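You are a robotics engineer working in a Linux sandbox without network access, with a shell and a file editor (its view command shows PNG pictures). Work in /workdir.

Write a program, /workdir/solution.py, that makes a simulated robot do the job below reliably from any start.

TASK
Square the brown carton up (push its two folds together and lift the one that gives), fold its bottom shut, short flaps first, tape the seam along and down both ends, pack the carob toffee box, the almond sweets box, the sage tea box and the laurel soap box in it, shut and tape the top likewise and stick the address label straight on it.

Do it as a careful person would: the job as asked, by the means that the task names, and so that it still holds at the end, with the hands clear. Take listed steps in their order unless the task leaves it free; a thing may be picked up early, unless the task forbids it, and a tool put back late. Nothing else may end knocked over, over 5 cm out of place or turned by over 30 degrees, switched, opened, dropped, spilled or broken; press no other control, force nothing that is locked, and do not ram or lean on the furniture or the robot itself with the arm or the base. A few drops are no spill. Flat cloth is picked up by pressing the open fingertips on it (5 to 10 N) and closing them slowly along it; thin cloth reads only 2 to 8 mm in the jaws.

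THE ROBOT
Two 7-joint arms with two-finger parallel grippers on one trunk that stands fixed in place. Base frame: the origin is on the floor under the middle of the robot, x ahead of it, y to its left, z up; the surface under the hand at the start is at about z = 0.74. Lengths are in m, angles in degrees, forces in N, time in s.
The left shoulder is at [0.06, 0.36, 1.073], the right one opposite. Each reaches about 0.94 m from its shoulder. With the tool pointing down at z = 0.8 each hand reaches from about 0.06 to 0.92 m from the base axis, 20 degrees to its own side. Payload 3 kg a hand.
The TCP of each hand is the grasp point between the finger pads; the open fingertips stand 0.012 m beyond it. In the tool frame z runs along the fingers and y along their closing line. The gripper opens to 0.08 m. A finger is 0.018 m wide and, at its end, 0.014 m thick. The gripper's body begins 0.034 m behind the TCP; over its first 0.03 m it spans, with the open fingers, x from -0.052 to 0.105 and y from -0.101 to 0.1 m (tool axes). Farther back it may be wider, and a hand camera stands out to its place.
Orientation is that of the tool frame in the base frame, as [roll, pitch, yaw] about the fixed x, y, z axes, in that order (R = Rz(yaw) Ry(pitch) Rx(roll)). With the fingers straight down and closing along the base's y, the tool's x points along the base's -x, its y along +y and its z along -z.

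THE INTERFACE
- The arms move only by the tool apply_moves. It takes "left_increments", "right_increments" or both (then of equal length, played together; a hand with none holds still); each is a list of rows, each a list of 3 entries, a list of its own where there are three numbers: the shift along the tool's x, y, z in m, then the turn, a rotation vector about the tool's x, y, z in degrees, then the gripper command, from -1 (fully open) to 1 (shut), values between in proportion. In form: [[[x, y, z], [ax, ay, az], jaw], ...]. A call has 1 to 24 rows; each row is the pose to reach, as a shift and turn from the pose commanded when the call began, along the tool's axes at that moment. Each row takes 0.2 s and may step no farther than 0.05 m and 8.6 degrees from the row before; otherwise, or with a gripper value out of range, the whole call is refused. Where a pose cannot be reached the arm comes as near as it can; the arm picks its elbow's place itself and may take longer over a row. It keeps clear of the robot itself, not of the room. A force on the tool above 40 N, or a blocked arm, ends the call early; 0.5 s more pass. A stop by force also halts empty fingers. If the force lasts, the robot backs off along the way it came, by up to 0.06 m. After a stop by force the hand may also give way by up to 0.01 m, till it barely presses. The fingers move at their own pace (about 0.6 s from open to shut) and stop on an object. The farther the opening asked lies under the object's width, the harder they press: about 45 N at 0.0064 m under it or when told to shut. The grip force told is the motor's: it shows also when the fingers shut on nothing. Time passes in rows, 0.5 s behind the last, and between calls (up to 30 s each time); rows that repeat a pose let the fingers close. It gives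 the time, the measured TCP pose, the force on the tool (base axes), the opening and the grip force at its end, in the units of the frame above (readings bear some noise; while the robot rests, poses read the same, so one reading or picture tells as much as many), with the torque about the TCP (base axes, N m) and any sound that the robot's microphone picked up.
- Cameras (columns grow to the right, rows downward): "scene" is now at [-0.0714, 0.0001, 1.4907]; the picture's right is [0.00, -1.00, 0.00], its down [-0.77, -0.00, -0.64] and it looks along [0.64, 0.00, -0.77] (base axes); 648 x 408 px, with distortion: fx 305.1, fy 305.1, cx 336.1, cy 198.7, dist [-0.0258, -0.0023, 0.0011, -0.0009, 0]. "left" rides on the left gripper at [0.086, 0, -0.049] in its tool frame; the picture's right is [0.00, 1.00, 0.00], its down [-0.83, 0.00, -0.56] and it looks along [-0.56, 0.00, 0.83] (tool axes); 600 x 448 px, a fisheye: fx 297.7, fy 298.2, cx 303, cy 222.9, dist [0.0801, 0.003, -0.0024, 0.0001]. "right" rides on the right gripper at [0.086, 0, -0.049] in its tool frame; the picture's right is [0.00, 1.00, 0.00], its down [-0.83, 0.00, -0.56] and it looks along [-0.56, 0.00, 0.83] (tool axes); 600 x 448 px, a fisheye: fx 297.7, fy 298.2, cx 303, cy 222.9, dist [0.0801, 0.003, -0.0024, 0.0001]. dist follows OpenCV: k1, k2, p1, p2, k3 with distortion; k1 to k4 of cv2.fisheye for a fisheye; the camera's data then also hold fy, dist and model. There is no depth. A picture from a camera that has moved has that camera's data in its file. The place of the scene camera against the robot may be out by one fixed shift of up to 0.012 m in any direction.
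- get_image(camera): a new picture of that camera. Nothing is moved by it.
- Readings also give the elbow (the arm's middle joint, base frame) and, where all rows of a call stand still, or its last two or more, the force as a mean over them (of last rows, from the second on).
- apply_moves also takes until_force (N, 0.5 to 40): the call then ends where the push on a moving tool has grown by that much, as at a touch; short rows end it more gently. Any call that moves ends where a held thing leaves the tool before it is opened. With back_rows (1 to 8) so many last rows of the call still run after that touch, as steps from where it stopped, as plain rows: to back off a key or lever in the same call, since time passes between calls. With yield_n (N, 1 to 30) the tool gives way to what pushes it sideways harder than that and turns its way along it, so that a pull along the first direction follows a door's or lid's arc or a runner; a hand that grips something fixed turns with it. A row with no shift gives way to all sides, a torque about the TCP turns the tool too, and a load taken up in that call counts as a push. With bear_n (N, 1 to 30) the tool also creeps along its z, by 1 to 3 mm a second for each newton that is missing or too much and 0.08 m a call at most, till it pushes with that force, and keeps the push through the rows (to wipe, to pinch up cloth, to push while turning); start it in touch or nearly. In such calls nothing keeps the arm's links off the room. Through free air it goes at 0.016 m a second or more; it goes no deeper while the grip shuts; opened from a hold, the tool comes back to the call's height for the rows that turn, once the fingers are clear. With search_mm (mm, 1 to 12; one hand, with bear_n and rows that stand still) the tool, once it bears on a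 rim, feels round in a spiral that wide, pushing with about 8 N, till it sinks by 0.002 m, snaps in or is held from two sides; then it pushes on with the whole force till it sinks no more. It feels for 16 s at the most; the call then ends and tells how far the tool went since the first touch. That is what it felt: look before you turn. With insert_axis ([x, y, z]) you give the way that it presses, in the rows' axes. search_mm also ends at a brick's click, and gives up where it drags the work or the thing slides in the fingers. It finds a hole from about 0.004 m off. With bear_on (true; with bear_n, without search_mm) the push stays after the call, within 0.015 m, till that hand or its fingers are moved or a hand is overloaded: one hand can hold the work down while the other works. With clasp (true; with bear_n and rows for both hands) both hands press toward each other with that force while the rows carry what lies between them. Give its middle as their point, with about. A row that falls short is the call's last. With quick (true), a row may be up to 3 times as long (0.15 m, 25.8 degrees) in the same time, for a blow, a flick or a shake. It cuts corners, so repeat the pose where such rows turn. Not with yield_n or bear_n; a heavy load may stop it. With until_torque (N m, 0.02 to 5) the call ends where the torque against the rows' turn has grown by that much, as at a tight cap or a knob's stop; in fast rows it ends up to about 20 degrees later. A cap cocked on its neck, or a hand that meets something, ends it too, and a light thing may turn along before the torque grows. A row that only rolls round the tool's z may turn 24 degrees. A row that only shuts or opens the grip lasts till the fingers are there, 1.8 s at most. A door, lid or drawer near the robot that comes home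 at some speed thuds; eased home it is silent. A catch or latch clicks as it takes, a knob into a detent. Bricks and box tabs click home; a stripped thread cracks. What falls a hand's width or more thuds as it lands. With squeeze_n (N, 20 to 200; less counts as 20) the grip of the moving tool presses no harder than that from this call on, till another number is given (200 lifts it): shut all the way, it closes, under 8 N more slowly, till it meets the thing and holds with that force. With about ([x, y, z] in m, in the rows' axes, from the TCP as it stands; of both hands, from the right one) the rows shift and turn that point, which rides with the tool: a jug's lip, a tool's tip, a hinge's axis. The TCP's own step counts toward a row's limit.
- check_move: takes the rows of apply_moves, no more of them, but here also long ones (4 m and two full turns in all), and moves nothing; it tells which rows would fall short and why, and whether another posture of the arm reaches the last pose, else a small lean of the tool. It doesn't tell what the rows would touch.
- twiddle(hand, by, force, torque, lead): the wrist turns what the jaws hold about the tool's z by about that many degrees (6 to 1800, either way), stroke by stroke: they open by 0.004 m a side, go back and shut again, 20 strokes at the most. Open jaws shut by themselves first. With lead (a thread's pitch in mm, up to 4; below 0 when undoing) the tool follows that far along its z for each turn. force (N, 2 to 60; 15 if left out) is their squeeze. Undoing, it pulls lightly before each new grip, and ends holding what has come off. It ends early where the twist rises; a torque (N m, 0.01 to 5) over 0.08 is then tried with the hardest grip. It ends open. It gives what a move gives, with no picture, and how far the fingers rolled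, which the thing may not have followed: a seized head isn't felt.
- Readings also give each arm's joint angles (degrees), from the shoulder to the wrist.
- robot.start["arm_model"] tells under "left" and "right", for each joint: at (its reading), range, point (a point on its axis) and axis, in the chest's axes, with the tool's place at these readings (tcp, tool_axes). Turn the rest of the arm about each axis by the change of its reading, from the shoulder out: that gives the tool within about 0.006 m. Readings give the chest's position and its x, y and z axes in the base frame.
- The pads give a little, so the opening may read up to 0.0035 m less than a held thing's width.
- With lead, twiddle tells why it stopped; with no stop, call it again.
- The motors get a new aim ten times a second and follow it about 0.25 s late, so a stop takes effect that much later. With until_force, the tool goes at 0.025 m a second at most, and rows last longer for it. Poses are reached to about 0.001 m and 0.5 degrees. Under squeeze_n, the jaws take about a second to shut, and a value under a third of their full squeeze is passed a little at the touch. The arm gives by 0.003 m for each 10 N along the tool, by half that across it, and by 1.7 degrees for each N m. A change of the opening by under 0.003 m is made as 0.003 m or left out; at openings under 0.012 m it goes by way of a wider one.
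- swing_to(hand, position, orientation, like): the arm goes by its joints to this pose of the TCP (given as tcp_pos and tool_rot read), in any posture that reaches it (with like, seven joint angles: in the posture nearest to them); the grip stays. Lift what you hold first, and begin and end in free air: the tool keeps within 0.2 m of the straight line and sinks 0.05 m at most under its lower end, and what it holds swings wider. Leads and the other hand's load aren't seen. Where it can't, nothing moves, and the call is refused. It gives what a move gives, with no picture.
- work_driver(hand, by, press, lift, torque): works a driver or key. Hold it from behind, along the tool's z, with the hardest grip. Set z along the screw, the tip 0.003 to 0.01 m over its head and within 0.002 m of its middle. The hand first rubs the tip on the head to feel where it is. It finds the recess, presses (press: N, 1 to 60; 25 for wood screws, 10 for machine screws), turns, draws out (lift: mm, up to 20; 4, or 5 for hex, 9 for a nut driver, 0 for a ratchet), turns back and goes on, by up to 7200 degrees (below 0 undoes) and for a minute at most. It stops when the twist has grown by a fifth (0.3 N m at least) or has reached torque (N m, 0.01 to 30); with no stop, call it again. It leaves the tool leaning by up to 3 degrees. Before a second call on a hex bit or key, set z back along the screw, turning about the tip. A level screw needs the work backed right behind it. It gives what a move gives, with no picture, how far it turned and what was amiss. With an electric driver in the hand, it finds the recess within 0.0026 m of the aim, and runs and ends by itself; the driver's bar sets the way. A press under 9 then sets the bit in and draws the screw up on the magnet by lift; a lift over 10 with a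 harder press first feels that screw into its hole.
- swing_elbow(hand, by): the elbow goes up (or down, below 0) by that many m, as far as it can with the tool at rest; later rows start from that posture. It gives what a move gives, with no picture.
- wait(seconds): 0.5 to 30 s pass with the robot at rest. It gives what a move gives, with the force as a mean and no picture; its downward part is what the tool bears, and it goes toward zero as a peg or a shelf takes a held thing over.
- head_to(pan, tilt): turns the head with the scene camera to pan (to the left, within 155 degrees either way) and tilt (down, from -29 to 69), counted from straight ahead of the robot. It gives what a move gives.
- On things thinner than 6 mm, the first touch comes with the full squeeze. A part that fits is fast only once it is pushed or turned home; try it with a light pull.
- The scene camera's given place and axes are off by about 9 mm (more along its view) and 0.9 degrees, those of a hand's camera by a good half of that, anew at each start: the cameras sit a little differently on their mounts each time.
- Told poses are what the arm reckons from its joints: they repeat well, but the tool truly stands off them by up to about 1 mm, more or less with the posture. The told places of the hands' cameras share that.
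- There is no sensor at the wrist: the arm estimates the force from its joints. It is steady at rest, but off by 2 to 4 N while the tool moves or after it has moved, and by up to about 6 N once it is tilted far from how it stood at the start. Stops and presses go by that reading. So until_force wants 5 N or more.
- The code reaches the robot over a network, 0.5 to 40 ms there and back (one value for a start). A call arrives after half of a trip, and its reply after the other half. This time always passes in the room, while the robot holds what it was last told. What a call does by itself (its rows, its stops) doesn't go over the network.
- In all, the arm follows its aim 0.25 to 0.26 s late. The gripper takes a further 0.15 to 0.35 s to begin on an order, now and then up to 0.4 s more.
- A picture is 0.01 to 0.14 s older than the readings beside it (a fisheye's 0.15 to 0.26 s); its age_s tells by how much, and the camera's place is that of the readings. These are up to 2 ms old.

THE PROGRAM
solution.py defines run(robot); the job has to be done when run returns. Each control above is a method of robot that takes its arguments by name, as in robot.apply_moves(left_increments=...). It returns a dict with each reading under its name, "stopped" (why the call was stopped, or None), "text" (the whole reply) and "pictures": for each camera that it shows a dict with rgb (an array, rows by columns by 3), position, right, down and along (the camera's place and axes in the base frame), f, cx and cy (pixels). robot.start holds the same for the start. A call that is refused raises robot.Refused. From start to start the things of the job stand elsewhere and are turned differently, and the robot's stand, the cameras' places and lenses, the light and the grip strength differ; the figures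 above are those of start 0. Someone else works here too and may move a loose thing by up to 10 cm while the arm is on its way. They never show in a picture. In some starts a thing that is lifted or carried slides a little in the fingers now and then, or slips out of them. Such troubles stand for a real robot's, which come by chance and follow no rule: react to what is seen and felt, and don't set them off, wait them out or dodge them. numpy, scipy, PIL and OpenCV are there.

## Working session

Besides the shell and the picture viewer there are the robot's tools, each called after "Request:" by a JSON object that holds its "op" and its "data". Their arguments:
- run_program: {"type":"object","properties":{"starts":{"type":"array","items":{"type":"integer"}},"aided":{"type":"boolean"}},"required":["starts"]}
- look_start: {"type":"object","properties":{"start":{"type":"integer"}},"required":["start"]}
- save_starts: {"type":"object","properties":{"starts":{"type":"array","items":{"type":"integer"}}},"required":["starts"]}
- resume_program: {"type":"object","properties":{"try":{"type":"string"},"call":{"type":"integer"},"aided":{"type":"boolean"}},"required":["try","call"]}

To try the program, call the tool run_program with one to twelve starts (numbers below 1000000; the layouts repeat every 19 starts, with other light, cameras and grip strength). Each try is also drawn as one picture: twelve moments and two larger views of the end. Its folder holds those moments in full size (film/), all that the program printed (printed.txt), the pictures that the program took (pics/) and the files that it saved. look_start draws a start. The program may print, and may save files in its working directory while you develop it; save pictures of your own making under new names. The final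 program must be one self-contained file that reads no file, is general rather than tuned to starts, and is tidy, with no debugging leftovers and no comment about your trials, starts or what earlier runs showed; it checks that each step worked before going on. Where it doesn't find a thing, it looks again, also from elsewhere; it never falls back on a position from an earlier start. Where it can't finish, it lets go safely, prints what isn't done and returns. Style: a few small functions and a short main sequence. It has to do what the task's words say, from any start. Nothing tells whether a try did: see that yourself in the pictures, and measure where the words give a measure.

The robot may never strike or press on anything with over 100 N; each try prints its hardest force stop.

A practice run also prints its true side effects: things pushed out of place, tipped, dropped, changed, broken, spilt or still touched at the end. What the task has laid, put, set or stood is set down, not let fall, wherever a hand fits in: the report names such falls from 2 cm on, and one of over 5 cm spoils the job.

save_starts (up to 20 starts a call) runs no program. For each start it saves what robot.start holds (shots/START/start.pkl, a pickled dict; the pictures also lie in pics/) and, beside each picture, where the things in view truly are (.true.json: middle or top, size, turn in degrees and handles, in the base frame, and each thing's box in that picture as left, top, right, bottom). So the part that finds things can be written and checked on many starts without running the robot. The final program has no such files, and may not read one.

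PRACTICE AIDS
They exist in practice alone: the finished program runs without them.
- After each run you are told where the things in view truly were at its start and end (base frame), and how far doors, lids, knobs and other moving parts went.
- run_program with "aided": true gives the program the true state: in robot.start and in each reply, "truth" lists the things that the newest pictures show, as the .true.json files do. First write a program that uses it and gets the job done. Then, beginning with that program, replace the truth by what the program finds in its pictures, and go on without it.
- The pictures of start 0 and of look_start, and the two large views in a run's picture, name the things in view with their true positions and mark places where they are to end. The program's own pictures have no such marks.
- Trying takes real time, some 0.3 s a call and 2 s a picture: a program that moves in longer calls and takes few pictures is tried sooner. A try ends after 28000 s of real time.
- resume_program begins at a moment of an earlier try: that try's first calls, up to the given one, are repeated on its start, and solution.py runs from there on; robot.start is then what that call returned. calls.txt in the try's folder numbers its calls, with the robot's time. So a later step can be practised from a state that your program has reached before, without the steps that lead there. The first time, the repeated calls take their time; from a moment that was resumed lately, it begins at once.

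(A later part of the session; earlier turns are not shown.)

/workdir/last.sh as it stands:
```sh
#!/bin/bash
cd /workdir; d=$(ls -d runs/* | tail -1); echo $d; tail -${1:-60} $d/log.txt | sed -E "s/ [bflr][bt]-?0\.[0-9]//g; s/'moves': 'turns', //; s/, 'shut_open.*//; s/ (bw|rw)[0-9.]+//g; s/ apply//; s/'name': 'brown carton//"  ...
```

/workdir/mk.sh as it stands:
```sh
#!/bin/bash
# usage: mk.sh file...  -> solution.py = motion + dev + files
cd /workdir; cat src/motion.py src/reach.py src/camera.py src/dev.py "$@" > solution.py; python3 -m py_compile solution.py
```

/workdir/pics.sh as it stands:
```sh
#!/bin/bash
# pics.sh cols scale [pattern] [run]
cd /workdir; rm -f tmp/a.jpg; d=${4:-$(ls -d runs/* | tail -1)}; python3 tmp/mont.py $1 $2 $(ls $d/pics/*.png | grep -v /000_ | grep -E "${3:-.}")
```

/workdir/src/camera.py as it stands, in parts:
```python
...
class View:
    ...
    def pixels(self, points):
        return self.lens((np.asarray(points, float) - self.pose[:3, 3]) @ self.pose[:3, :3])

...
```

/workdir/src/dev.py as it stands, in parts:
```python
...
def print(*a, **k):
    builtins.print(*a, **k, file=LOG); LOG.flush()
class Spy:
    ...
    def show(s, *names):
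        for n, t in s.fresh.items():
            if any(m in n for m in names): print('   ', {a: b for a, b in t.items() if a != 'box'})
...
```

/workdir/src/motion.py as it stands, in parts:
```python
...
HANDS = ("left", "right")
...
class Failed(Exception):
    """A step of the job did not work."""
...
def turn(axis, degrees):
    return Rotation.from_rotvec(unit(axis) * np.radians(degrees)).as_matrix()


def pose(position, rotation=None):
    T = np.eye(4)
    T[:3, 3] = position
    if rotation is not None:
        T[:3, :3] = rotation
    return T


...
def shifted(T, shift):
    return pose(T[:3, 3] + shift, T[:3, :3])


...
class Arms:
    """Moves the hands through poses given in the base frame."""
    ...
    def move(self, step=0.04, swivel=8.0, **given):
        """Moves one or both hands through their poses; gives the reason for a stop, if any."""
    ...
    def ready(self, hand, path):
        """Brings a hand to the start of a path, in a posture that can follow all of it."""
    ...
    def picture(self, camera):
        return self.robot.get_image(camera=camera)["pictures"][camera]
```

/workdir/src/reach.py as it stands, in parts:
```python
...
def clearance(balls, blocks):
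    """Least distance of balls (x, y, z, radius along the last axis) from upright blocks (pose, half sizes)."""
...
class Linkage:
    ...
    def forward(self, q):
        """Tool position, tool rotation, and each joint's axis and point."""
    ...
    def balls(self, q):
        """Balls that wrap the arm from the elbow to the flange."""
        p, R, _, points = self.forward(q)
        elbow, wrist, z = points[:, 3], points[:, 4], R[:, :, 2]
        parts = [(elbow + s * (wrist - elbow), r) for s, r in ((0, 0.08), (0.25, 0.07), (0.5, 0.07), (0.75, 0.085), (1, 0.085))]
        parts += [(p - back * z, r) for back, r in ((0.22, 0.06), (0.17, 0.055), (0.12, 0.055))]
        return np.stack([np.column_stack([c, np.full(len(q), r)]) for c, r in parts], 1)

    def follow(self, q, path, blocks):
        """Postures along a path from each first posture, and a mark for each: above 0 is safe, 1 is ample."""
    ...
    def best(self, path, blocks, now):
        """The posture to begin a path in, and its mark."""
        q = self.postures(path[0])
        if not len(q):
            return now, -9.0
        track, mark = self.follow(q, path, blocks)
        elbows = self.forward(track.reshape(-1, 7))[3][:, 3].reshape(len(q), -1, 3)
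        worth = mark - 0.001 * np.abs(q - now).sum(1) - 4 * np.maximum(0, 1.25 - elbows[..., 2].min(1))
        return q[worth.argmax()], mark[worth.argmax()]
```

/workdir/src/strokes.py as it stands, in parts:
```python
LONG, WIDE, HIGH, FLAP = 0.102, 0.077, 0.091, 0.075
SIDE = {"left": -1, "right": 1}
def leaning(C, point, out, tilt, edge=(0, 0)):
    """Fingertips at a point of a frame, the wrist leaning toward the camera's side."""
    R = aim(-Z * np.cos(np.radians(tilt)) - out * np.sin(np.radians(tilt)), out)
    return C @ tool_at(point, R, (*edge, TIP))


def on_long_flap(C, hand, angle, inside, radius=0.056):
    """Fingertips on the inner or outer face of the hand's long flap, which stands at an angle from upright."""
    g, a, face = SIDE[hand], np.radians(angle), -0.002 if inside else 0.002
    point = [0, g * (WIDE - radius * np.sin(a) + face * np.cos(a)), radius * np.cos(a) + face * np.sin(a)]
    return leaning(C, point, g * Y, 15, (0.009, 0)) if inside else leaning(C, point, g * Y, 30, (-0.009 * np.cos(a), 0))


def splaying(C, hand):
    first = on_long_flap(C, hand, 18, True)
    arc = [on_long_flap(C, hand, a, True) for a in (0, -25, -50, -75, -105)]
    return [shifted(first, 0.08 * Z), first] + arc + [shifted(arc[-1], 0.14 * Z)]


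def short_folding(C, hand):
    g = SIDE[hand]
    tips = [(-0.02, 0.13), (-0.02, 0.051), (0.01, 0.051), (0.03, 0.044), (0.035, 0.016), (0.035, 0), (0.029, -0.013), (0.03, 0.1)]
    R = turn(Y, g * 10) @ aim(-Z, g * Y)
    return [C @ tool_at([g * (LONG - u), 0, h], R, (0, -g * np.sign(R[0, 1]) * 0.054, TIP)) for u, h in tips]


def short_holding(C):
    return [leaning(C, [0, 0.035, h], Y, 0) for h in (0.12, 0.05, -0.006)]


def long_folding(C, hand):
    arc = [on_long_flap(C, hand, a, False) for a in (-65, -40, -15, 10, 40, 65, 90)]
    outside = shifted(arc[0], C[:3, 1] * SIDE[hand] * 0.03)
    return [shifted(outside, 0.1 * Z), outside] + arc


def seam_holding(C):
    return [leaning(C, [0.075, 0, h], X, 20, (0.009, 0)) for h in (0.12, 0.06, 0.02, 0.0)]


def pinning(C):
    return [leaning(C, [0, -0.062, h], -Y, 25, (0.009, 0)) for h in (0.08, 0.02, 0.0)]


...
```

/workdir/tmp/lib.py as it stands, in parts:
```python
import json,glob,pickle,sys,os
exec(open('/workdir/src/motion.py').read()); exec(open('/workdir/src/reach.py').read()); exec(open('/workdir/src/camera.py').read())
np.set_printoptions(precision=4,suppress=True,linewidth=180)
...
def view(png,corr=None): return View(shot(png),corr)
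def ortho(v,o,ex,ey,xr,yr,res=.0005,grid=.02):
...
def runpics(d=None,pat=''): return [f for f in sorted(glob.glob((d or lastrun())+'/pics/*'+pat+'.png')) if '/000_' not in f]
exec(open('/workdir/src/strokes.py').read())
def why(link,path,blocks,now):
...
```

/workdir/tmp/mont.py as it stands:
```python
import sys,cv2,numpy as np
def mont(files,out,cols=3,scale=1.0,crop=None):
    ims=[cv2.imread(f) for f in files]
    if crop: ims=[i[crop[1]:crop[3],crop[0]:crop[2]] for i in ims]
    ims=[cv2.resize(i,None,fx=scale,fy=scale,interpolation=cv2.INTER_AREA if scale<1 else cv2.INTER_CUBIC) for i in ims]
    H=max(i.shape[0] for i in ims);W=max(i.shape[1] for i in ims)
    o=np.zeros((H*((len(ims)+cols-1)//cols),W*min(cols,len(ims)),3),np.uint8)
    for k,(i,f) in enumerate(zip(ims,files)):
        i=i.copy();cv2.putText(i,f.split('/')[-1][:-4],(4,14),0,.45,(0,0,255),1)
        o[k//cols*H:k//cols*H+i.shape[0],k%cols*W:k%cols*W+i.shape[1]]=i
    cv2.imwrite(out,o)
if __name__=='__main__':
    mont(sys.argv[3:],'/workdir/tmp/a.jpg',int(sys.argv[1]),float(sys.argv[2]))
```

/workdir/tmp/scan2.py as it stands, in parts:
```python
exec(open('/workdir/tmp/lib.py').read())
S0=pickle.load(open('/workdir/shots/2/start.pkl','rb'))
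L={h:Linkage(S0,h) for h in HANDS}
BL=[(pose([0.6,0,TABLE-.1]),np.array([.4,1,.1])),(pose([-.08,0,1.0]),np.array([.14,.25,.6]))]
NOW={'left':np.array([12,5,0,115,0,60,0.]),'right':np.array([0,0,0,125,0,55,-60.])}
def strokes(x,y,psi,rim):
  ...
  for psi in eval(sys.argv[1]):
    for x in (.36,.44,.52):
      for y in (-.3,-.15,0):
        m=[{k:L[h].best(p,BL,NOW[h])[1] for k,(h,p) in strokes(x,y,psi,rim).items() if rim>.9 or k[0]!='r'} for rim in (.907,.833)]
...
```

```bash
cd /workdir && cat >> tmp/lib.py <<'EOF'
def why(link,path,blocks,now):
    q,m=link.best(path,blocks,now)
    if m<-8: return 'unreachable start'
    tr,_=link.follow(q[None],path,blocks); tr=tr[0]
    room=np.minimum(tr-link.limits[0],link.limits[1]-tr); i,j=np.unravel_index(room.argmin(),room.shape)
    cl=clearance(link.balls(tr),blocks)
    return 'mark %.2f q0 %s limit j%d %.0f at %d/%d clear %.3f jump %.0f'%(m,q.round().astype(int),j+1,tr[i,j],i,len(tr),cl.min(),np.abs(np.diff(tr,axis=0)).max())
EOF
cat > tmp/t.py <<'EOF'
exec(open('/workdir/tmp/scan2.py').read().split("if __name__")[0])
for x,y,psi in ((.44,-.15,150),(.44,-.15,180),(.44,-.15,135)):
    print(x,y,psi)
    C=pose([x,y,.907],turn(Z,psi+90))
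    for n,h,p in (('hold','left',seam_holding(C)),('pin','left',pinning(C)),('splay','right',splaying(C,'right')),('short','right',short_folding(C,'right')),('sh hold','right',short_holding(C)),('long','right',long_folding(C,'right')),('splay','left',splaying(C,'left')),('short','left',short_folding(C,'left')),('long','left',long_folding(C,'left')),('roll',*strokes(x,y,psi,.907)['roll r'])):
        print('  ',n,h,why(L[h],p,BL,NOW[h]))
EOF
python3 tmp/t.py
```

```text
0.44 -0.15 150
   hold left mark -0.64 q0 [ 86  33 -30  80  -1  80 119] limit j7 119 at 0/7 clear -0.026 jump 2
   pin left mark 1.00 q0 [-17  14  74 130 -49  31  63] limit j7 79 at 4/5 clear 0.051 jump 6
   splay right mark 0.99 q0 [  95  -26  -70  129  -12   69 -116] limit j1 130 at 10/17 clear 0.120 jump 8
   short right mark 0.07 q0 [  52  -68  -45  165  -38   69 -109] limit j4 172 at 4/17 clear 0.147 jump 6
   sh hold right mark 0.99 q0 [ 94 -34 -64 137 -34  63 -99] limit j4 144 at 6/7 clear 0.146 jump 6
   long right mark 1.00 q0 [   4   15    3  103   17   87 -147] limit j4 132 at 13/14 clear 0.058 jump 4
   splay left mark 0.99 q0 [-25  28  89 120 -46  54  57] limit j4 137 at 11/17 clear 0.098 jump 7
   short left mark 1.00 q0 [ 20   9  16 113   9  58   0] limit j4 118 at 11/17 clear 0.040 jump 3
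   long left mark 0.95 q0 [-50  36 117 145 -73  51  84] limit j7 98 at 4/14 clear 0.079 jump 8
   roll right unreachable start
0.44 -0.15 180
   hold left mark 0.99 q0 [  30   62   71   52  -61  113 -193] limit j7 -193 at 0/7 clear 0.134 jump 3
   pin left mark 0.88 q0 [ 10  16  55 119 -49  50  95] limit j7 105 at 4/5 clear 0.042 jump 3
   splay right mark 1.00 q0 [ -65   35   99  121  -25   80 -132] limit j4 126 at 4/17 clear 0.193 jump 5
   short right mark 0.94 q0 [  19  -29  -18  152    2   55 -177] limit j4 159 at 11/17 clear 0.045 jump 4
   sh hold right mark 0.98 q0 [  96  -29  -64  136  -30   61 -130] limit j4 143 at 6/7 clear 0.114 jump 8
   long right mark 1.00 q0 [   1   29   22   83    1   98 -157] limit j7 -159 at 12/14 clear 0.086 jump 5
   splay left mark 0.73 q0 [-10  29  79 111 -47  65  89] limit j7 107 at 10/17 clear 0.081 jump 4
   short left mark 1.00 q0 [-60  37 105 133 -36  55  66] limit j4 137 at 4/17 clear 0.163 jump 6
   long left mark -0.07 q0 [-12   9  89 126 -48  56 104] limit j7 119 at 4/14 clear -0.002 jump 12
   roll right mark 0.79 q0 [  -2  -20  -10  152   36   61 -123] limit j4 161 at 12/43 clear 0.034 jump 10
0.44 -0.15 135
   hold left mark -0.07 q0 [ 68  23  -4  91 -18  73 115] limit j7 119 at 6/7 clear -0.000 jump 2
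   pin left mark 0.99 q0 [-22  11  75 134 -36  22  36] limit j4 134 at 0/5 clear 0.042 jump 9
   splay right mark 1.00 q0 [  50  -14  -31  134    7   65 -118] limit j4 139 at 4/17 clear 0.042 jump 4
   short right mark -2.70 q0 [ 79 -99 -52 167 -59  98 -67] limit j2 -99 at 0/17 clear 0.148 jump 5
   sh hold right mark 0.98 q0 [ 75 -23 -48 140 -20  58 -95] limit j4 148 at 6/7 clear 0.040 jump 6
   long right mark 1.00 q0 [   0    7    2  114   22   81 -140] limit j4 138 at 13/14 clear 0.046 jump 3
   splay left mark 0.99 q0 [-30  29  91 122 -44  51  39] limit j4 141 at 11/17 clear 0.111 jump 8
   short left mark 1.00 q0 [ 17  19  20 100   4  64 -11] limit j4 108 at 11/17 clear 0.077 jump 3
   long left mark 0.99 q0 [-58  46 115 150 -77  46  65] limit j4 151 at 2/14 clear 0.124 jump 6
   roll right unreachable start
```

```bash
cd /workdir
python3 tmp/mont.py 4 0.62 $(for n in 0 1 5 6 7 8 10 12 13 14 15 16 17 18 9 11; do echo shots/$n/pics/000_scene.png; done)
```

```text
(no output)
```

View /workdir/tmp/a.jpg

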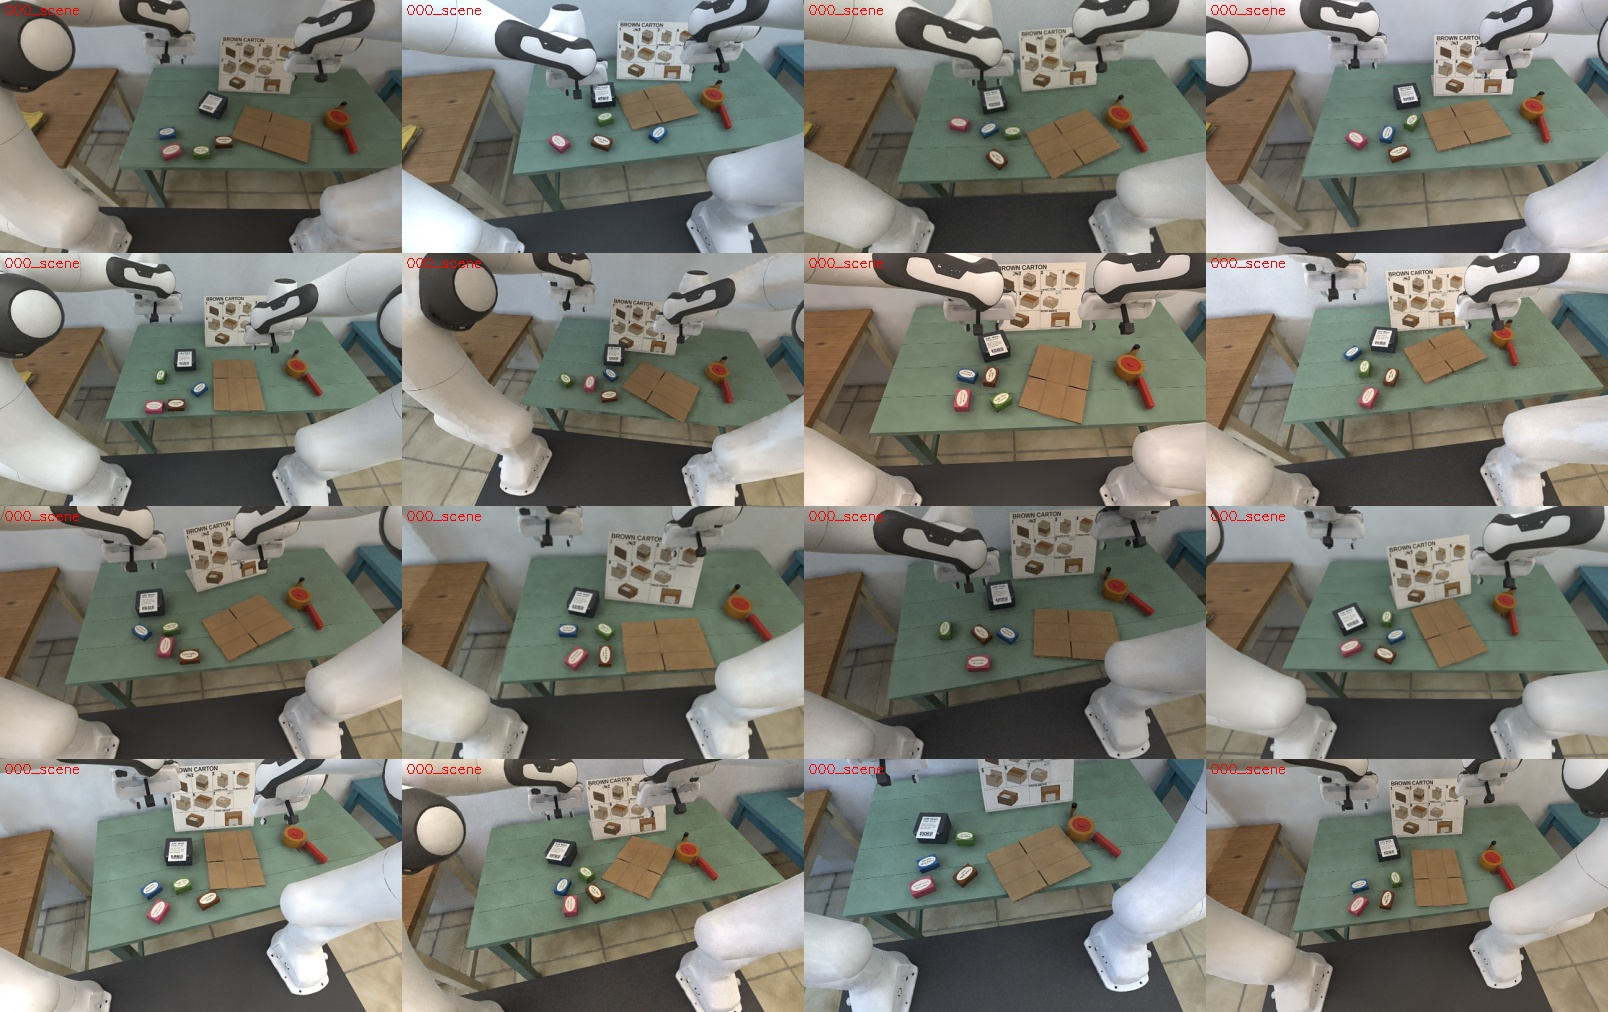

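```bash
cd /workdir && cat > tmp/t.py <<'EOF'
exec(open('/workdir/tmp/lib.py').read())
ims=[]
for n in [0,1,2,4,5,6,7,8,9,10,11,12,13,14,15,16,17,18]:
    v=view(f'shots/{n}/pics/000_scene.png')
    im=ortho(v,[0,0,.74],-Y,X,(-.5,.75),(.15,1.0),res=.004,grid=.1)
    im=np.clip(im*(120/im.mean()),0,255).astype(np.uint8)
    cv2.putText(im,str(n),(270,200),0,.7,(0,0,255),2); ims.append(im)
ims+= [ims[0]*0]*2
cv2.imwrite('tmp/a.jpg',np.vstack([np.hstack(ims[i:i+5]) for i in range(0,20,5)]))
EOF
python3 tmp/t.py
```

```text
(no output)
```

View /workdir/tmp/a.jpg

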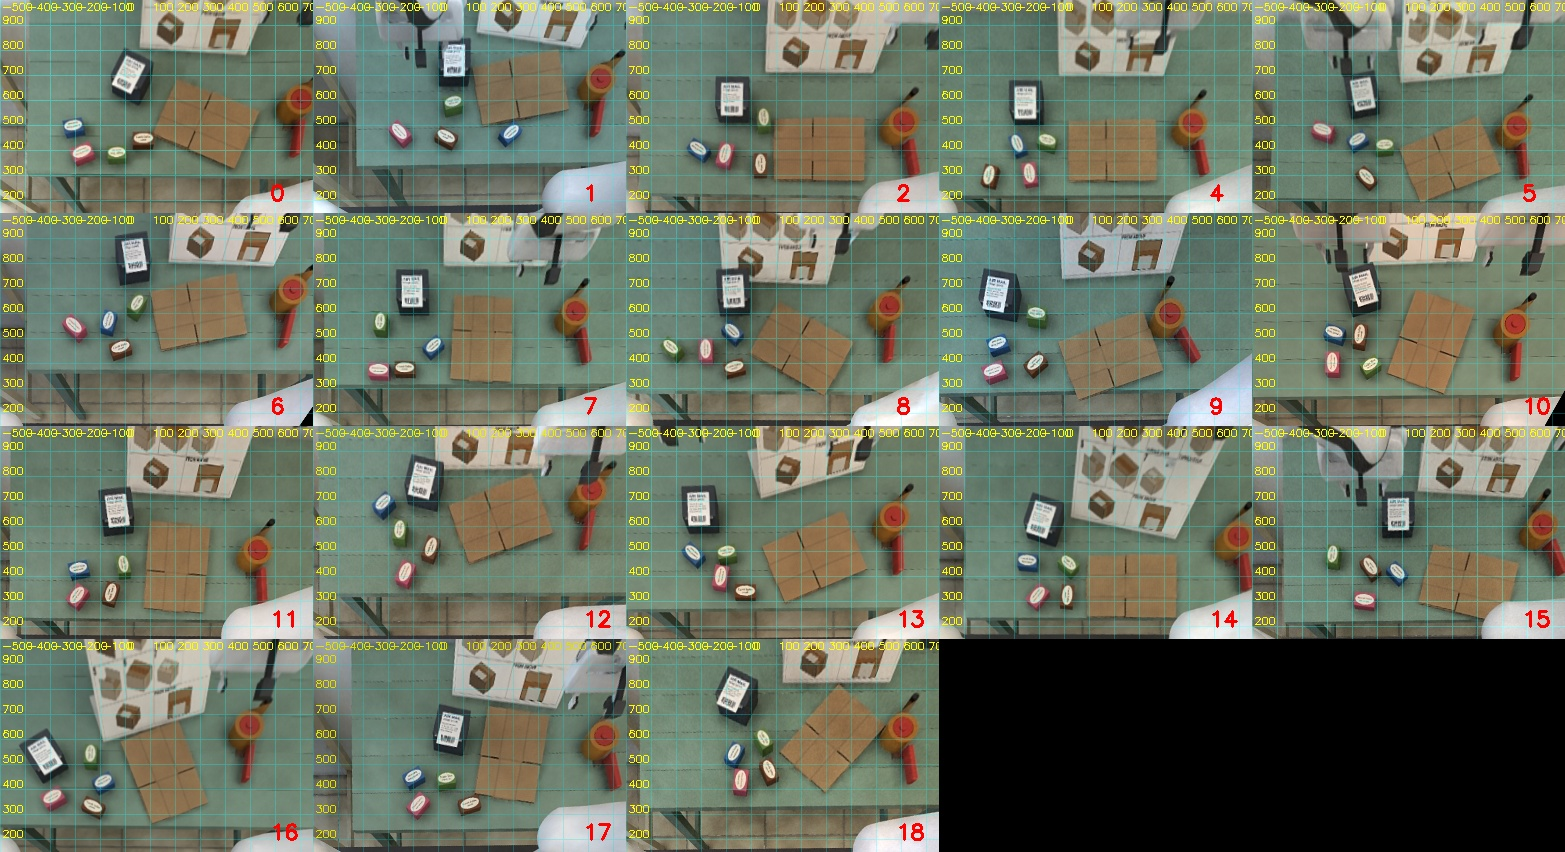

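```bash
cd /workdir
python3 - <<'EOF'
import re
s=open('/workdir/src/strokes.py').read()
s=s.replace("return [leaning(C, [0.075, 0, h], X, 20, (0.009, 0)) for h in (0.12, 0.06, 0.02, 0.0)]","return [leaning(C, [0.06, 0, h], -X, -15, (-0.009, 0)) for h in (0.12, 0.06, 0.02, 0.0)]")
open('/workdir/src/strokes.py','w').write(s)
s=open('/workdir/tmp/scan2.py').read()
s=s.replace("(pose([-.08,0,1.0]),np.array([.14,.25,.6]))","(pose([-.15,0,1.0]),np.array([.1,.15,.6]))")
s=s.replace("for x in (.36,.44,.52):","for x in (.33,.39,.45,.51):").replace("for y in (-.3,-.15,0):","for y in (-.24,-.12,0):")
open('/workdir/tmp/scan2.py','w').write(s)
EOF
(OMP_NUM_THREADS=1 python3 tmp/scan2.py "[150,165]" > tmp/s1.txt & OMP_NUM_THREADS=1 python3 tmp/scan2.py "[180,195]" > tmp/s2.txt; wait); cat tmp/s1.txt tmp/s2.txt | sed 's/flaps /f/g; s/roll /r/g; s/ | /|/g'
```

```text
150 0.33 -0.24 fl  0.7|fr    .|hold  1.0|tape  1.0|rl  1.0|rr    .|
150 0.33 -0.12 fl    .|fr    .|hold  1.0|tape  1.0|rl  1.0|rr    .|
150 0.33 +0.00 fl    .|fr    .|hold  0.4|tape  1.0|rl  1.0|rr    .|
150 0.39 -0.24 fl  1.0|fr    .|hold  1.0|tape  1.0|rl  1.0|rr    .|
150 0.39 -0.12 fl  0.7|fr    .|hold  1.0|tape  1.0|rl  1.0|rr    .|
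150 0.39 +0.00 fl    .|fr  0.1|hold  0.5|tape  1.0|rl  1.0|rr    .|
150 0.45 -0.24 fl  1.0|fr  0.1|hold  1.0|tape  1.0|rl    .|rr    .|
150 0.45 -0.12 fl  0.2|fr  0.1|hold  1.0|tape  1.0|rl  1.0|rr    .|
150 0.45 +0.00 fl  0.1|fr  0.4|hold  0.9|tape  1.0|rl  1.0|rr    .|
150 0.51 -0.24 fl  1.0|fr  0.6|hold    .|tape  1.0|rl    .|rr  0.5|
150 0.51 -0.12 fl  0.6|fr  0.6|hold  1.0|tape  1.0|rl    .|rr  0.3|
150 0.51 +0.00 fl  0.5|fr  1.0|hold  1.0|tape    .|rl  0.7|rr  0.2|
165 0.33 -0.24 fl  0.5|fr    .|hold  1.0|tape  1.0|rl  1.0|rr    .|
165 0.33 -0.12 fl  0.0|fr    .|hold  1.0|tape  1.0|rl  1.0|rr    .|
165 0.33 +0.00 fl    .|fr    .|hold  0.2|tape  1.0|rl  0.6|rr    .|
165 0.39 -0.24 fl  0.9|fr  0.0|hold  1.0|tape  1.0|rl  1.0|rr    .|
165 0.39 -0.12 fl  0.3|fr    .|hold  1.0|tape  1.0|rl  1.0|rr    .|
165 0.39 +0.00 fl  0.0|fr  0.3|hold  0.8|tape  1.0|rl  1.0|rr    .|
165 0.45 -0.24 fl  1.0|fr  0.7|hold    .|tape  1.0|rl  1.0|rr  0.4|
165 0.45 -0.12 fl  0.5|fr  0.5|hold  1.0|tape  1.0|rl  1.0|rr  0.3|
165 0.45 +0.00 fl    .|fr  0.8|hold  1.0|tape    .|rl  1.0|rr  0.5|
165 0.51 -0.24 fl  1.0|fr  1.0|hold    .|tape  1.0|rl    .|rr  1.0|
165 0.51 -0.12 fl  0.9|fr  1.0|hold  1.0|tape    .|rl  1.0|rr  1.0|
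165 0.51 +0.00 fl  0.3|fr  0.7|hold  1.0|tape    .|rl  1.0|rr  1.0|
180 0.33 -0.24 fl  0.1|fr    .|hold  1.0|tape  1.0|rl  0.9|rr    .|
180 0.33 -0.12 fl    .|fr    .|hold  1.0|tape  1.0|rl  0.5|rr    .|
180 0.33 +0.00 fl    .|fr  0.2|hold  0.7|tape  1.0|rl    .|rr    .|
180 0.39 -0.24 fl  0.5|fr  0.6|hold    .|tape  1.0|rl  1.0|rr  0.3|
180 0.39 -0.12 fl    .|fr  0.6|hold  1.0|tape  1.0|rl  0.9|rr  0.3|
180 0.39 +0.00 fl  0.3|fr  0.7|hold  0.9|tape  1.0|rl  0.6|rr  0.6|
180 0.45 -0.24 fl  1.0|fr  0.9|hold    .|tape  1.0|rl  1.0|rr  1.0|
180 0.45 -0.12 fl  0.5|fr  1.0|hold  1.0|tape  1.0|rl  1.0|rr  1.0|***
180 0.45 +0.00 fl  0.5|fr  0.9|hold  1.0|tape    .|rl  1.0|rr  1.0|
180 0.51 -0.24 fl  1.0|fr  0.9|hold    .|tape  1.0|rl  0.9|rr  1.0|
180 0.51 -0.12 fl  1.0|fr  0.7|hold  1.0|tape    .|rl  1.0|rr  1.0|
180 0.51 +0.00 fl  0.4|fr    .|hold  1.0|tape    .|rl  1.0|rr  1.0|
195 0.33 -0.24 fl  0.0|fr  0.3|hold  0.9|tape  1.0|rl    .|rr  0.3|
195 0.33 -0.12 fl    .|fr  0.5|hold  0.6|tape  1.0|rl  0.1|rr  0.1|
195 0.33 +0.00 fl    .|fr  0.7|hold  0.4|tape  1.0|rl    .|rr  0.7|
195 0.39 -0.24 fl  0.3|fr  0.9|hold    .|tape  1.0|rl  0.5|rr  0.9|
195 0.39 -0.12 fl  0.0|fr  0.9|hold  1.0|tape  1.0|rl  0.2|rr  0.8|
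195 0.39 +0.00 fl    .|fr  0.9|hold  0.5|tape  0.9|rl    .|rr  1.0|
195 0.45 -0.24 fl  0.7|fr  1.0|hold    .|tape  1.0|rl  0.9|rr  1.0|
195 0.45 -0.12 fl  0.4|fr  0.9|hold  1.0|tape  1.0|rl  0.6|rr  1.0|***
195 0.45 +0.00 fl    .|fr    .|hold  1.0|tape    .|rl  0.5|rr  1.0|
195 0.51 -0.24 fl  1.0|fr  0.8|hold    .|tape  1.0|rl  1.0|rr  1.0|
195 0.51 -0.12 fl  0.9|fr    .|hold  1.0|tape    .|rl  1.0|rr  1.0|
195 0.51 +0.00 fl  0.5|fr    .|hold  1.0|tape    .|rl  1.0|rr  1.0|
```

```bash
cd /workdir && cat > tmp/t.py <<'EOF'
exec(open('/workdir/tmp/lib.py').read())
v=view('runs/023_start4/pics/095_scene.png')
im=cv2.resize(v.rgb[30:150,300:470,::-1],None,fx=5,fy=5,interpolation=cv2.INTER_CUBIC)
for P,c in (([.7125,.01,.74],(0,0,255)),([.7125,-.41,.74],(0,0,255)),([.76,.01,1.005],(255,0,0)),([.80,.01,1.005],(0,255,0)),([.84,.01,1.005],(0,0,0)),([.80,-.41,1.005],(0,255,0))):
    p=(v.pixels(P)-[300,30]+.5)*5; cv2.circle(im,(int(p[0]),int(p[1])),4,c,-1)
b=cv2.imread('runs/023_start4/film/08_144s.png'); print(b.shape)
b=cv2.resize(b[20:260,120:520],None,fx=2.5,fy=2.5,interpolation=cv2.INTER_CUBIC)
cv2.imwrite('tmp/a.jpg',np.hstack([im,b]))
EOF
python3 tmp/t.py
```

```text
(400, 640, 3)
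```

View /workdir/tmp/a.jpg

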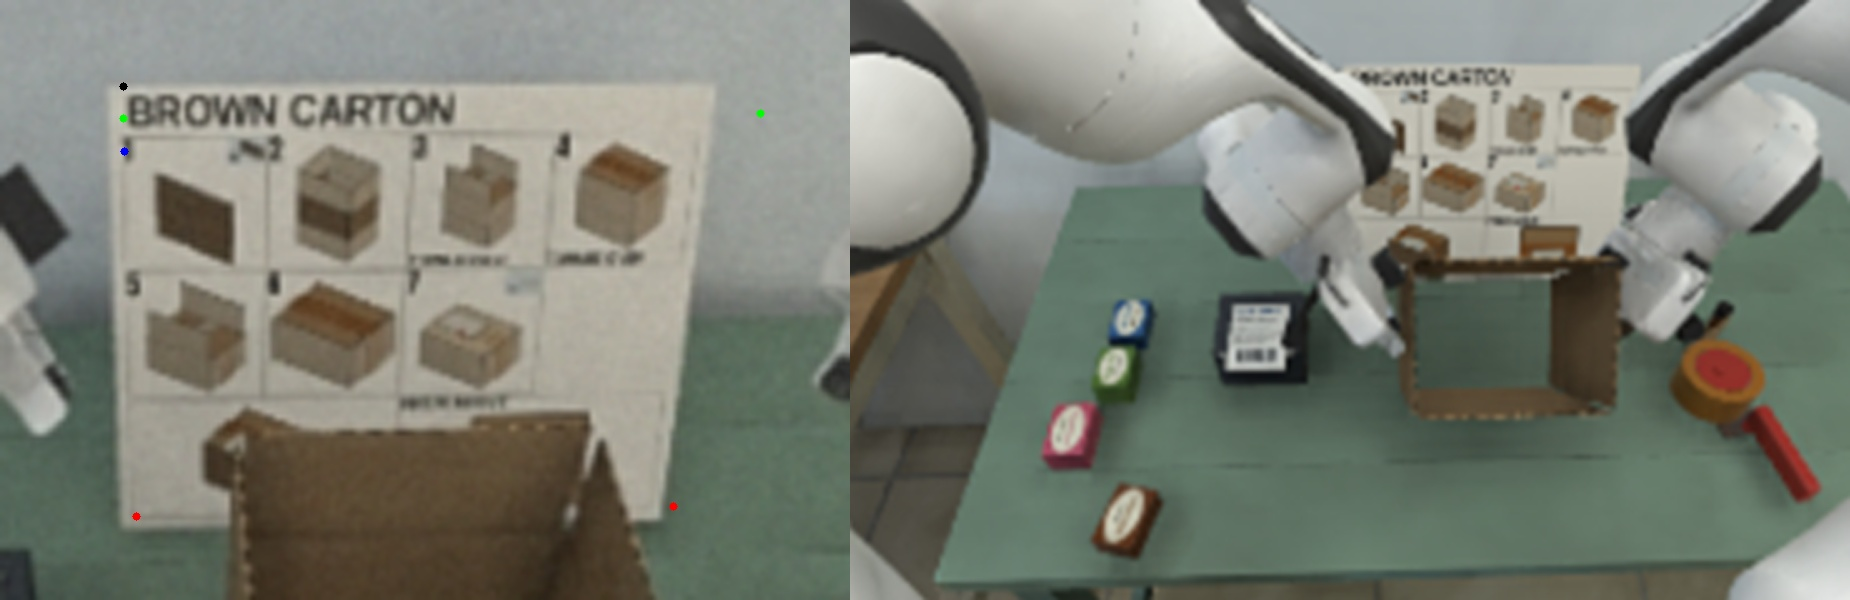

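```bash
cd /workdir
python3 - <<'EOF'
s=open('/workdir/src/strokes.py').read()
a=s.index('def on_long_flap'); b=s.index('def short_folding')
s=s[:a]+'''def on_long_flap(C, hand, angle, inside, radius=0.056):
    """Fingertips on the inner or outer face of the hand's long flap, which stands at an angle from upright."""
    g, a, face = SIDE[hand], np.radians(angle), -0.002 if inside else 0.002
    point = [0, g * (WIDE - radius * np.sin(a) + face * np.cos(a)), radius * np.cos(a) + face * np.sin(a)]
    tilt = np.interp(angle, [-40, 40], [10, 25])
    return leaning(C, point, g * Y, tilt, (0.009 if inside or angle > 90 - tilt else -0.009, 0))


def splaying(C, hand):
    first = on_long_flap(C, hand, 18, True)
    arc = [on_long_flap(C, hand, a, True) for a in (0, -25, -50, -75, -100)]
    return [shifted(first, 0.07 * Z), first] + arc + [shifted(arc[-1], 0.13 * Z)]


'''+s[b:]
s=s.replace("return [leaning(C, [0, 0.035, h], Y, 0) for h in (0.12, 0.05, -0.006)]","return [leaning(C, [0, -0.035, h], -Y, 0) for h in (0.12, 0.05, -0.006)]")
s=s.replace("(-65, -40, -15, 10, 40, 65, 90)","(-60, -40, -15, 10, 40, 64, 90)").replace("SIDE[hand] * 0.03)","SIDE[hand] * 0.02)")
open('/workdir/src/strokes.py','w').write(s)
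s=open('/workdir/src/reach.py').read()
s=s.replace('''        parts = [(elbow + s * (wrist - elbow), r) for s, r in ((0, 0.08), (0.25, 0.07), (0.5, 0.07), (0.75, 0.085), (1, 0.085))]
        parts += [(p - back * z, r) for back, r in ((0.22, 0.06), (0.17, 0.055), (0.12, 0.055))]''','''        parts = [(elbow + s * (wrist - elbow), r) for s, r in ((0, 0.08), (0.25, 0.07), (0.5, 0.07), (0.75, 0.08), (1, 0.08))]
        parts += [(p - back * z, r) for back, r in ((0.21, 0.06), (0.17, 0.055), (0.12, 0.055))]''')
s=s.replace("- 0.001 * np.abs(q - now).sum(1) -","- 0.0005 * np.abs(q - now).sum(1) - 0.003 * np.abs(q[:, 2]) -")
open('/workdir/src/reach.py','w').write(s)
s=open('/workdir/mk.sh').read()
s=s.replace("src/camera.py src/dev.py","src/camera.py src/strokes.py src/dev.py")
open('/workdir/mk.sh','w').write(s)
EOF
cat > tmp/t.py <<'EOF'
exec(open('/workdir/tmp/scan2.py').read().split("if __name__")[0])
for x,y,psi in ((.45,-.16,180),(.38,-.1,180)):
    print(x,y,psi)
    C=pose([x,y,.907],turn(Z,psi+90))
    for n,h,p in (('hold','left',seam_holding(C)),('pin','left',pinning(C)),('all','right',splaying(C,'right')+short_folding(C,'right')+long_folding(C,'right')),('all','left',splaying(C,'left')+short_folding(C,'left')+short_holding(C)+long_folding(C,'left')),('tape',*strokes(x,y,psi,.907)['tape'])):
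        print('  ',n,h,why(L[h],p,BL,NOW[h]))
EOF
python3 tmp/t.py
cat > exp/e12.py <<'EOF'
def main(r):
    a=Arms(r); r.verbose=2
    a.opening.update(left=.08,right=.08)
    a.blocks+=[(pose([-.15,0,1.0]),np.array([.1,.15,.6])),(pose([.78,-.2,.873],turn(Y,27)),np.array([.003,.21,.15]))]
    a.move(left=shifted(a.aimed['left'],[0,.05,.05]),right=shifted(a.aimed['right'],[0,-.05,.05]))
    C=pose([.45,-.16,.907],turn(Z,271))
    sp={h:splaying(C,h) for h in HANDS}; sh={h:short_folding(C,h) for h in HANDS}; lo={h:long_folding(C,h) for h in HANDS}; ho=short_holding(C)
    a.ready('right',[sh['right'][0],sp['right'][-1]]+sp['right']+sh['right']+lo['right'])
    a.ready('left',[sh['left'][0],sp['left'][-1]]+sp['left']+sh['left']+ho+lo['left'])
    def go(step=.015,**w):
        if a.move(step=step,**w): raise Failed()
    go(.04,**{h:[sp[h][-1],sp[h][0]] for h in HANDS})
    r.verbose=1
    for i in range(1,len(sp['left'])): go(**{h:sp[h][i] for h in HANDS})
    a.picture('scene')
    go(.04,**{h:sh[h][0] for h in HANDS})
    for i in (slice(1,4),slice(4,7),slice(7,8)): go(**{h:sh[h][i] for h in HANDS})
    go(.04,right=lo['right'][0]); go(.04,left=ho[0]); go(left=ho[1:])
    a.picture('scene')
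    go(right=lo['right'][1:3]); go(right=lo['right'][3:5]);go(right=lo['right'][5:7])
    go(left=ho[0]); go(right=lo['right'][7:])
    go(.04,left=lo['left'][0]); go(left=lo['left'][1:5]); go(left=lo['left'][5:7]); go(left=lo['left'][7:])
    a.picture('scene'); r.show('wall')
    go(**{h:shifted(a.aimed[h],Z*.11+C[:3,1]*SIDE[h]*.04) for h in HANDS})
    a.picture('scene'); r.show('wall')
EOF
./mk.sh exp/e12.py
```

```text
0.45 -0.16 180
   hold left mark 1.00 q0 [ 58  38  -1  65  -8  89 -31] limit j2 43 at 6/7 clear 0.167 jump 3
   pin left mark 1.00 q0 [ 60  11   1 118 -33  43  85] limit j7 92 at 4/5 clear 0.119 jump 2
   all right mark 1.00 q0 [  23    3   -1  117    8   80 -161] limit j4 157 at 34/63 clear 0.167 jump 7
   all left mark 1.00 q0 [ 61   9   0 114 -24  49  76] limit j7 86 at 70/74 clear 0.100 jump 6
   tape right mark 1.00 q0 [ 27  43   0  64  52 145  49] limit j6 150 at 37/38 clear 0.203 jump 7
0.38 -0.1 180
   hold left mark 1.00 q0 [ 60  19   1  95  -8  79 -27] limit j4 102 at 6/7 clear 0.127 jump 3
   pin left mark 1.00 q0 [ 66  -2  -1 135 -35  42  91] limit j7 100 at 4/5 clear 0.112 jump 3
   all right mark 0.36 q0 [  30   -4    1  125   11   77 -154] limit j4 168 at 34/63 clear 0.161 jump 6
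   all left mark 1.00 q0 [ 59  -5   6 131 -25  47  81] limit j4 154 at 27/74 clear 0.099 jump 7
   tape right mark 1.00 q0 [ 34  36   2  76  54 135  50] limit j6 144 at 37/38 clear 0.203 jump 7
```

Request:
{"op": "resume_program", "data": {"try": "023_start4", "call": 70, "aided": true}}

```text
start 4: the program ran to its end; ended at 182 s after 19 calls; force stops 0; side effects: none; picture: runs/027_start4/film.png
truly, at the start (base frame, m): brown carton middle [0.405, -0.125, 0.742], turned -90.0 degrees; carob toffee box middle [0.296, 0.278, 0.756], turned 166.0 degrees; brown carton inside top [0.365, -0.125, 0.818], turned -90.0 degrees; almond sweets box middle [0.301, 0.123, 0.758], turned -172.0 degrees; sage tea box middle [0.426, 0.055, 0.76], turned -107.0 degrees; laurel soap box middle [0.419, 0.171, 0.755], turned 22.0 degrees; address label middle [0.535, 0.13, 0.815], turned -90.0 degrees; brown carton back top flap middle [0.489, -0.275, 0.751], turned to 0.0 degrees (shut 90.0, open 0.0); brown carton front top flap middle [0.489, -0.125, 0.742], turned to 0.0 degrees (shut 90.0, open 0.0); brown carton back wall middle [0.405, -0.275, 0.751], turned to 178.0 degrees (shut 90.0, open 0.0); brown carton left top flap middle [0.485, -0.1, 0.748], turned to 0.0 degrees (shut 90.0, open 0.0); brown carton left wall middle [0.405, -0.1, 0.748], turned to 2.0 degrees (shut 90.0, open 0.0); leaflet middle [0.809, -0.2, 0.873], turned -90.0 degrees; brown carton back bottom flap middle [0.321, -0.275, 0.751], turned to 0.0 degrees (shut 90.0, open 0.0); label feeder middle [0.561, 0.13, 0.777], turned -90.0 degrees; brown carton front bottom flap middle [0.321, -0.125, 0.742], turned to 0.0 degrees (shut 90.0, open 0.0)
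truly, at the end (base frame, m): brown carton middle [0.373, -0.161, 0.861], turned -89.0 degrees; carob toffee box middle [0.296, 0.278, 0.756], turned 166.0 degrees; brown carton inside top [0.45, -0.16, 0.901], turned -89.0 degrees; almond sweets box middle [0.42, 0.371, 0.758], turned -180.0 degrees; sage tea box middle [0.52, 0.331, 0.76], turned 0.0 degrees; laurel soap box middle [0.62, 0.33, 0.755], turned 0.0 degrees; address label middle [0.535, 0.131, 0.815], turned -90.0 degrees; brown carton left bottom flap middle [0.449, -0.091, 0.924], turned to 56.9 degrees (shut 90.0, open 0.0); brown carton back bottom flap middle [0.555, -0.16, 0.933], turned to -48.2 degrees (shut 90.0, open 0.0); brown carton front bottom flap middle [0.345, -0.161, 0.933], turned to -48.2 degrees (shut 90.0, open 0.0); brown carton left wall middle [0.448, -0.059, 0.861], turned to 89.4 degrees (shut 90.0, open 0.0); brown carton right bottom flap middle [0.451, -0.23, 0.923], turned to 58.2 degrees (shut 90.0, open 0.0); brown carton back wall middle [0.527, -0.16, 0.861], turned to 90.6 degrees (shut 90.0, open 0.0); brown carton right wall middle [0.451, -0.262, 0.861], turned to 89.4 degrees (shut 90.0, open 0.0); brown carton left top flap middle [0.448, -0.059, 0.782], turned to -0.0 degrees (shut 90.0, open 0.0); brown carton front top flap middle [0.374, -0.161, 0.778], turned to 1.0 degrees (shut 90.0, open 0.0)
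truly, parts that move: brown carton back top flap turns from 90 (shut) to 0 (open) degrees: 0 at the start, 0 to 0.3 on the way, 0.2 at the end; brown carton front top flap turns from 90 (shut) to 0 (open) degrees: 0 at the start, 0 to 1 on the way, 1 at the end; brown carton back wall turns from 90 (shut) to 0 (open) degrees: 178 at the start, 90.6 to 178 on the way, 90.6 at the end; brown carton left top flap turns from 90 (shut) to 0 (open) degrees: 0 at the start, 0 to 0 on the way, -0 at the end; brown carton left wall turns from 90 (shut) to 0 (open) degrees: 2 at the start, 2 to 89.4 on the way, 89.4 at the end; brown carton back bottom flap turns from 90 (shut) to 0 (open) degrees: 0 at the start, -97.7 to 0 on the way, -48.2 at the end; brown carton front bottom flap turns from 90 (shut) to 0 (open) degrees: 0 at the start, -98 to 0.4 on the way, -48.2 at the end; brown carton left bottom flap turns from 90 (shut) to 0 (open) degrees: -0 at the start, -0 to 114.2 on the way, 56.9 at the end
Traceback (most recent call last):
  File "solution.py", line 410, in run
    main(spy)
    ~~~~^^^^^
  File "solution.py", line 441, in main
    go(.04,right=lo['right'][0]); go(.04,left=ho[0]); go(left=ho[1:])
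                                  ~~^^^^^^^^^^^^^^^^
  File "solution.py", line 434, in go
    if a.move(step=step,**w): raise Failed()
                              ^^^^^^^^^^^^^^
<run_path>.Failed
```

```bash
cd /workdir && W=200 ./last.sh 50; ./pics.sh 2 1
```

```text
runs/027_start4
#1 153s wait L[0.452 0.038 1.069] F[-0.6 -0.3 -0.4] w50 R[0.453 -0.358 1.068] F[-1.7 -3.9 1.8] w50 lw88.9
#2 154s L[0.452 0.088 1.119] F[1.4 -0.1 -0.1] w80 q[38 -8 -18 125 41 81 -74] R[0.453 -0.408 1.119] F[-2.2 -0.6 2.5] w80 q[4 -6 -23 120 23 104 -101] lw88.9
ready right direct 0.99 best 0.99 None
#3 158s R[0.453 -0.337 1.040] F[-0.7 -1.3 1.2] w80 q[20 -26 -20 149 2 55 -180] lw88.9
ready left direct 1.00 best 1.00 None
#4 161s L[0.447 0.017 1.040] F[-0.8 1.3 0.9] w80 q[37 -6 3 132 10 48 34] lw88.9
#5 163s L[0.396 -0.161 1.044] F[-1.1 -0.4 1.9] w80 q[47 10 15 113 -27 51 78] R[0.504 -0.158 1.045] F[0.2 -2.6 1.8] w80 q[30 3 -8 117 8 80 -162] lw88.9
#6 164s L[0.396 -0.161 0.973] F[0.9 1.4 2.3] w80 R[0.503 -0.159 0.975] F[0.1 -1.5 3.2] w80 lw88.9
#7 165s L[0.381 -0.161 0.977] F[1.3 0.5 1.8] w80 R[0.520 -0.159 0.978] F[-2.8 -2.8 1.7] w80 bb-4.6 fb-4.4 lw88.4
#8 166s L[0.360 -0.162 0.973] F[7.1 1.4 3.4] w80 R[0.542 -0.158 0.972] F[-5.5 -0.4 5.8] w80 bb-23.2 fb-21.9 lw88.6
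#9 167s L[0.339 -0.162 0.961] F[4.1 -0.5 5.7] w80 R[0.562 -0.158 0.960] F[-3.9 0.1 6.4] w80 bb-48.0 fb-47.3 lw88.6
#10 168s L[0.327 -0.162 0.938] F[2.3 0.6 5.5] w80 R[0.573 -0.158 0.938] F[-4.2 -0.8 6.1] w80 bb-73.2 fb-72.9 lw88.6
#11 169s L[0.325 -0.162 0.915] F[0.7 -1.8 7.0] w80 R[0.576 -0.158 0.915] F[-2.0 -1.1 7.5] w80 bb-97.7 fb-98.0 lw88.7
#12 171s L[0.325 -0.162 1.042] F[-0.8 0.6 0.1] w80 R[0.575 -0.158 1.042] F[-0.6 0.1 0.9] w80 bb-48.2 fb-48.3 lw88.7
#13 pic scene bb-48.2 fb-48.3 lw88.7
#14 173s L[0.448 0.018 1.039] F[-2.3 -1.3 1.5] w80 R[0.453 -0.337 1.040] F[-1.4 -1.6 0.0] w80 bb-48.2 fb-48.3 lw88.7
#15 176s L[0.448 -0.031 0.953] F[-1.1 7.1 2.5] w79 R[0.452 -0.288 0.953] F[1.0 -5.4 0.5] w79 bb-48.2 fb-48.2 lb33.1 lw89.2 rb32.8
#16 177s L[0.448 -0.035 0.901] F[-0.3 -7.3 8.1] w80 R[0.452 -0.286 0.900] F[0.3 3.5 8.4] w80 bb-48.2 fb-48.2 ft1.0 lb114.2 lw89.3 rb116.4
#17 179s L[0.448 -0.032 1.009] F[-1.6 -0.2 -0.7] w80 R[0.452 -0.288 1.010] F[-1.0 -1.2 0.3] w80 bb-48.2 fb-48.2 lb56.9 lw89.4 rb58.2
#18 181s R[0.607 -0.158 1.044] F[-1.3 -1.7 0.6] w80 bb-48.2 fb-48.2 ft1.0 lb56.9 lw89.4 rb58.2
#19 182s L[0.435 -0.085 1.021] F[1.2 1.6 0.4] w80 bb-48.2 fb-48.2 ft1.0 lb56.9 lw89.4 rb58.2 left hand out of reach, approached as far as the arm can: row 2 (row 2: the arm would meet the other arm; s
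Traceback (most recent call last):
  File "solution.py", line 410, in run
    main(spy)
    ~~~~^^^^^
  File "solution.py", line 441, in main
    go(.04,right=lo['right'][0]); go(.04,left=ho[0]); go(left=ho[1:])
                                  ~~^^^^^^^^^^^^^^^^
  File "solution.py", line 434, in go
    if a.move(step=step,**w): raise Failed()
                              ^^^^^^^^^^^^^^
<run_path>.Failed

END 19
```

```bash
cd /workdir && tail -c 1500 runs/027_start4/log.txt | grep -o "left hand out.*" ; cat > tmp/t.py <<'EOF'
exec(open('/workdir/tmp/scan2.py').read().split("if __name__")[0])
log=pickle.load(open('runs/027_start4/log.pkl','rb'))
for n,name,o in log:
    if 'left_joint angles' not in o: continue
    q={h:np.array(o[h+'_joint angles'])[None] for h in HANDS}
    b={h:L[h].balls(q[h])[0] for h in HANDS}
    d=np.linalg.norm(b['left'][:,None,:3]-b['right'][None,:,:3],axis=-1)-b['left'][:,None,3]-b['right'][None,:,3]
    print(n,'%.3f'%d.min(),np.unravel_index(d.argmin(),d.shape),o.get('stopped'))
print(q, L['right'].forward(q['right'])[2][0,5])
EOF
python3 tmp/t.py; python3 tmp/mont.py 2 1.2 runs/027_start4/film/0[58]*.png
```

```text
left hand out of reach, approached as far as the arm can: row 2 (row 2: the arm would meet the other arm; short by 0.013 m and 1.0
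1 0.425 (np.int64(7), np.int64(7)) None
2 0.525 (np.int64(7), np.int64(7)) None
3 0.409 (np.int64(7), np.int64(7)) None
4 0.286 (np.int64(7), np.int64(7)) None
5 -0.020 (np.int64(5), np.int64(3)) None
6 -0.009 (np.int64(5), np.int64(3)) None
7 -0.007 (np.int64(5), np.int64(3)) None
8 -0.002 (np.int64(5), np.int64(3)) None
9 0.011 (np.int64(5), np.int64(2)) None
10 0.024 (np.int64(5), np.int64(2)) None
11 0.034 (np.int64(5), np.int64(2)) None
12 -0.003 (np.int64(5), np.int64(2)) None
14 0.287 (np.int64(7), np.int64(7)) None
15 0.188 (np.int64(7), np.int64(7)) None
16 0.186 (np.int64(7), np.int64(7)) None
17 0.187 (np.int64(7), np.int64(7)) None
18 0.082 (np.int64(5), np.int64(4)) None
19 0.021 (np.int64(5), np.int64(3)) None
{'left': array([[ 40.7,   6.6,   8.6, 119.2,   3.2,  49.9,  48.2]]), 'right': array([[  30.2,   13.3,  -11.8,  103.9,    6. ,   72.8, -164.6]])} [-0.2757  0.9601  0.0462]
```

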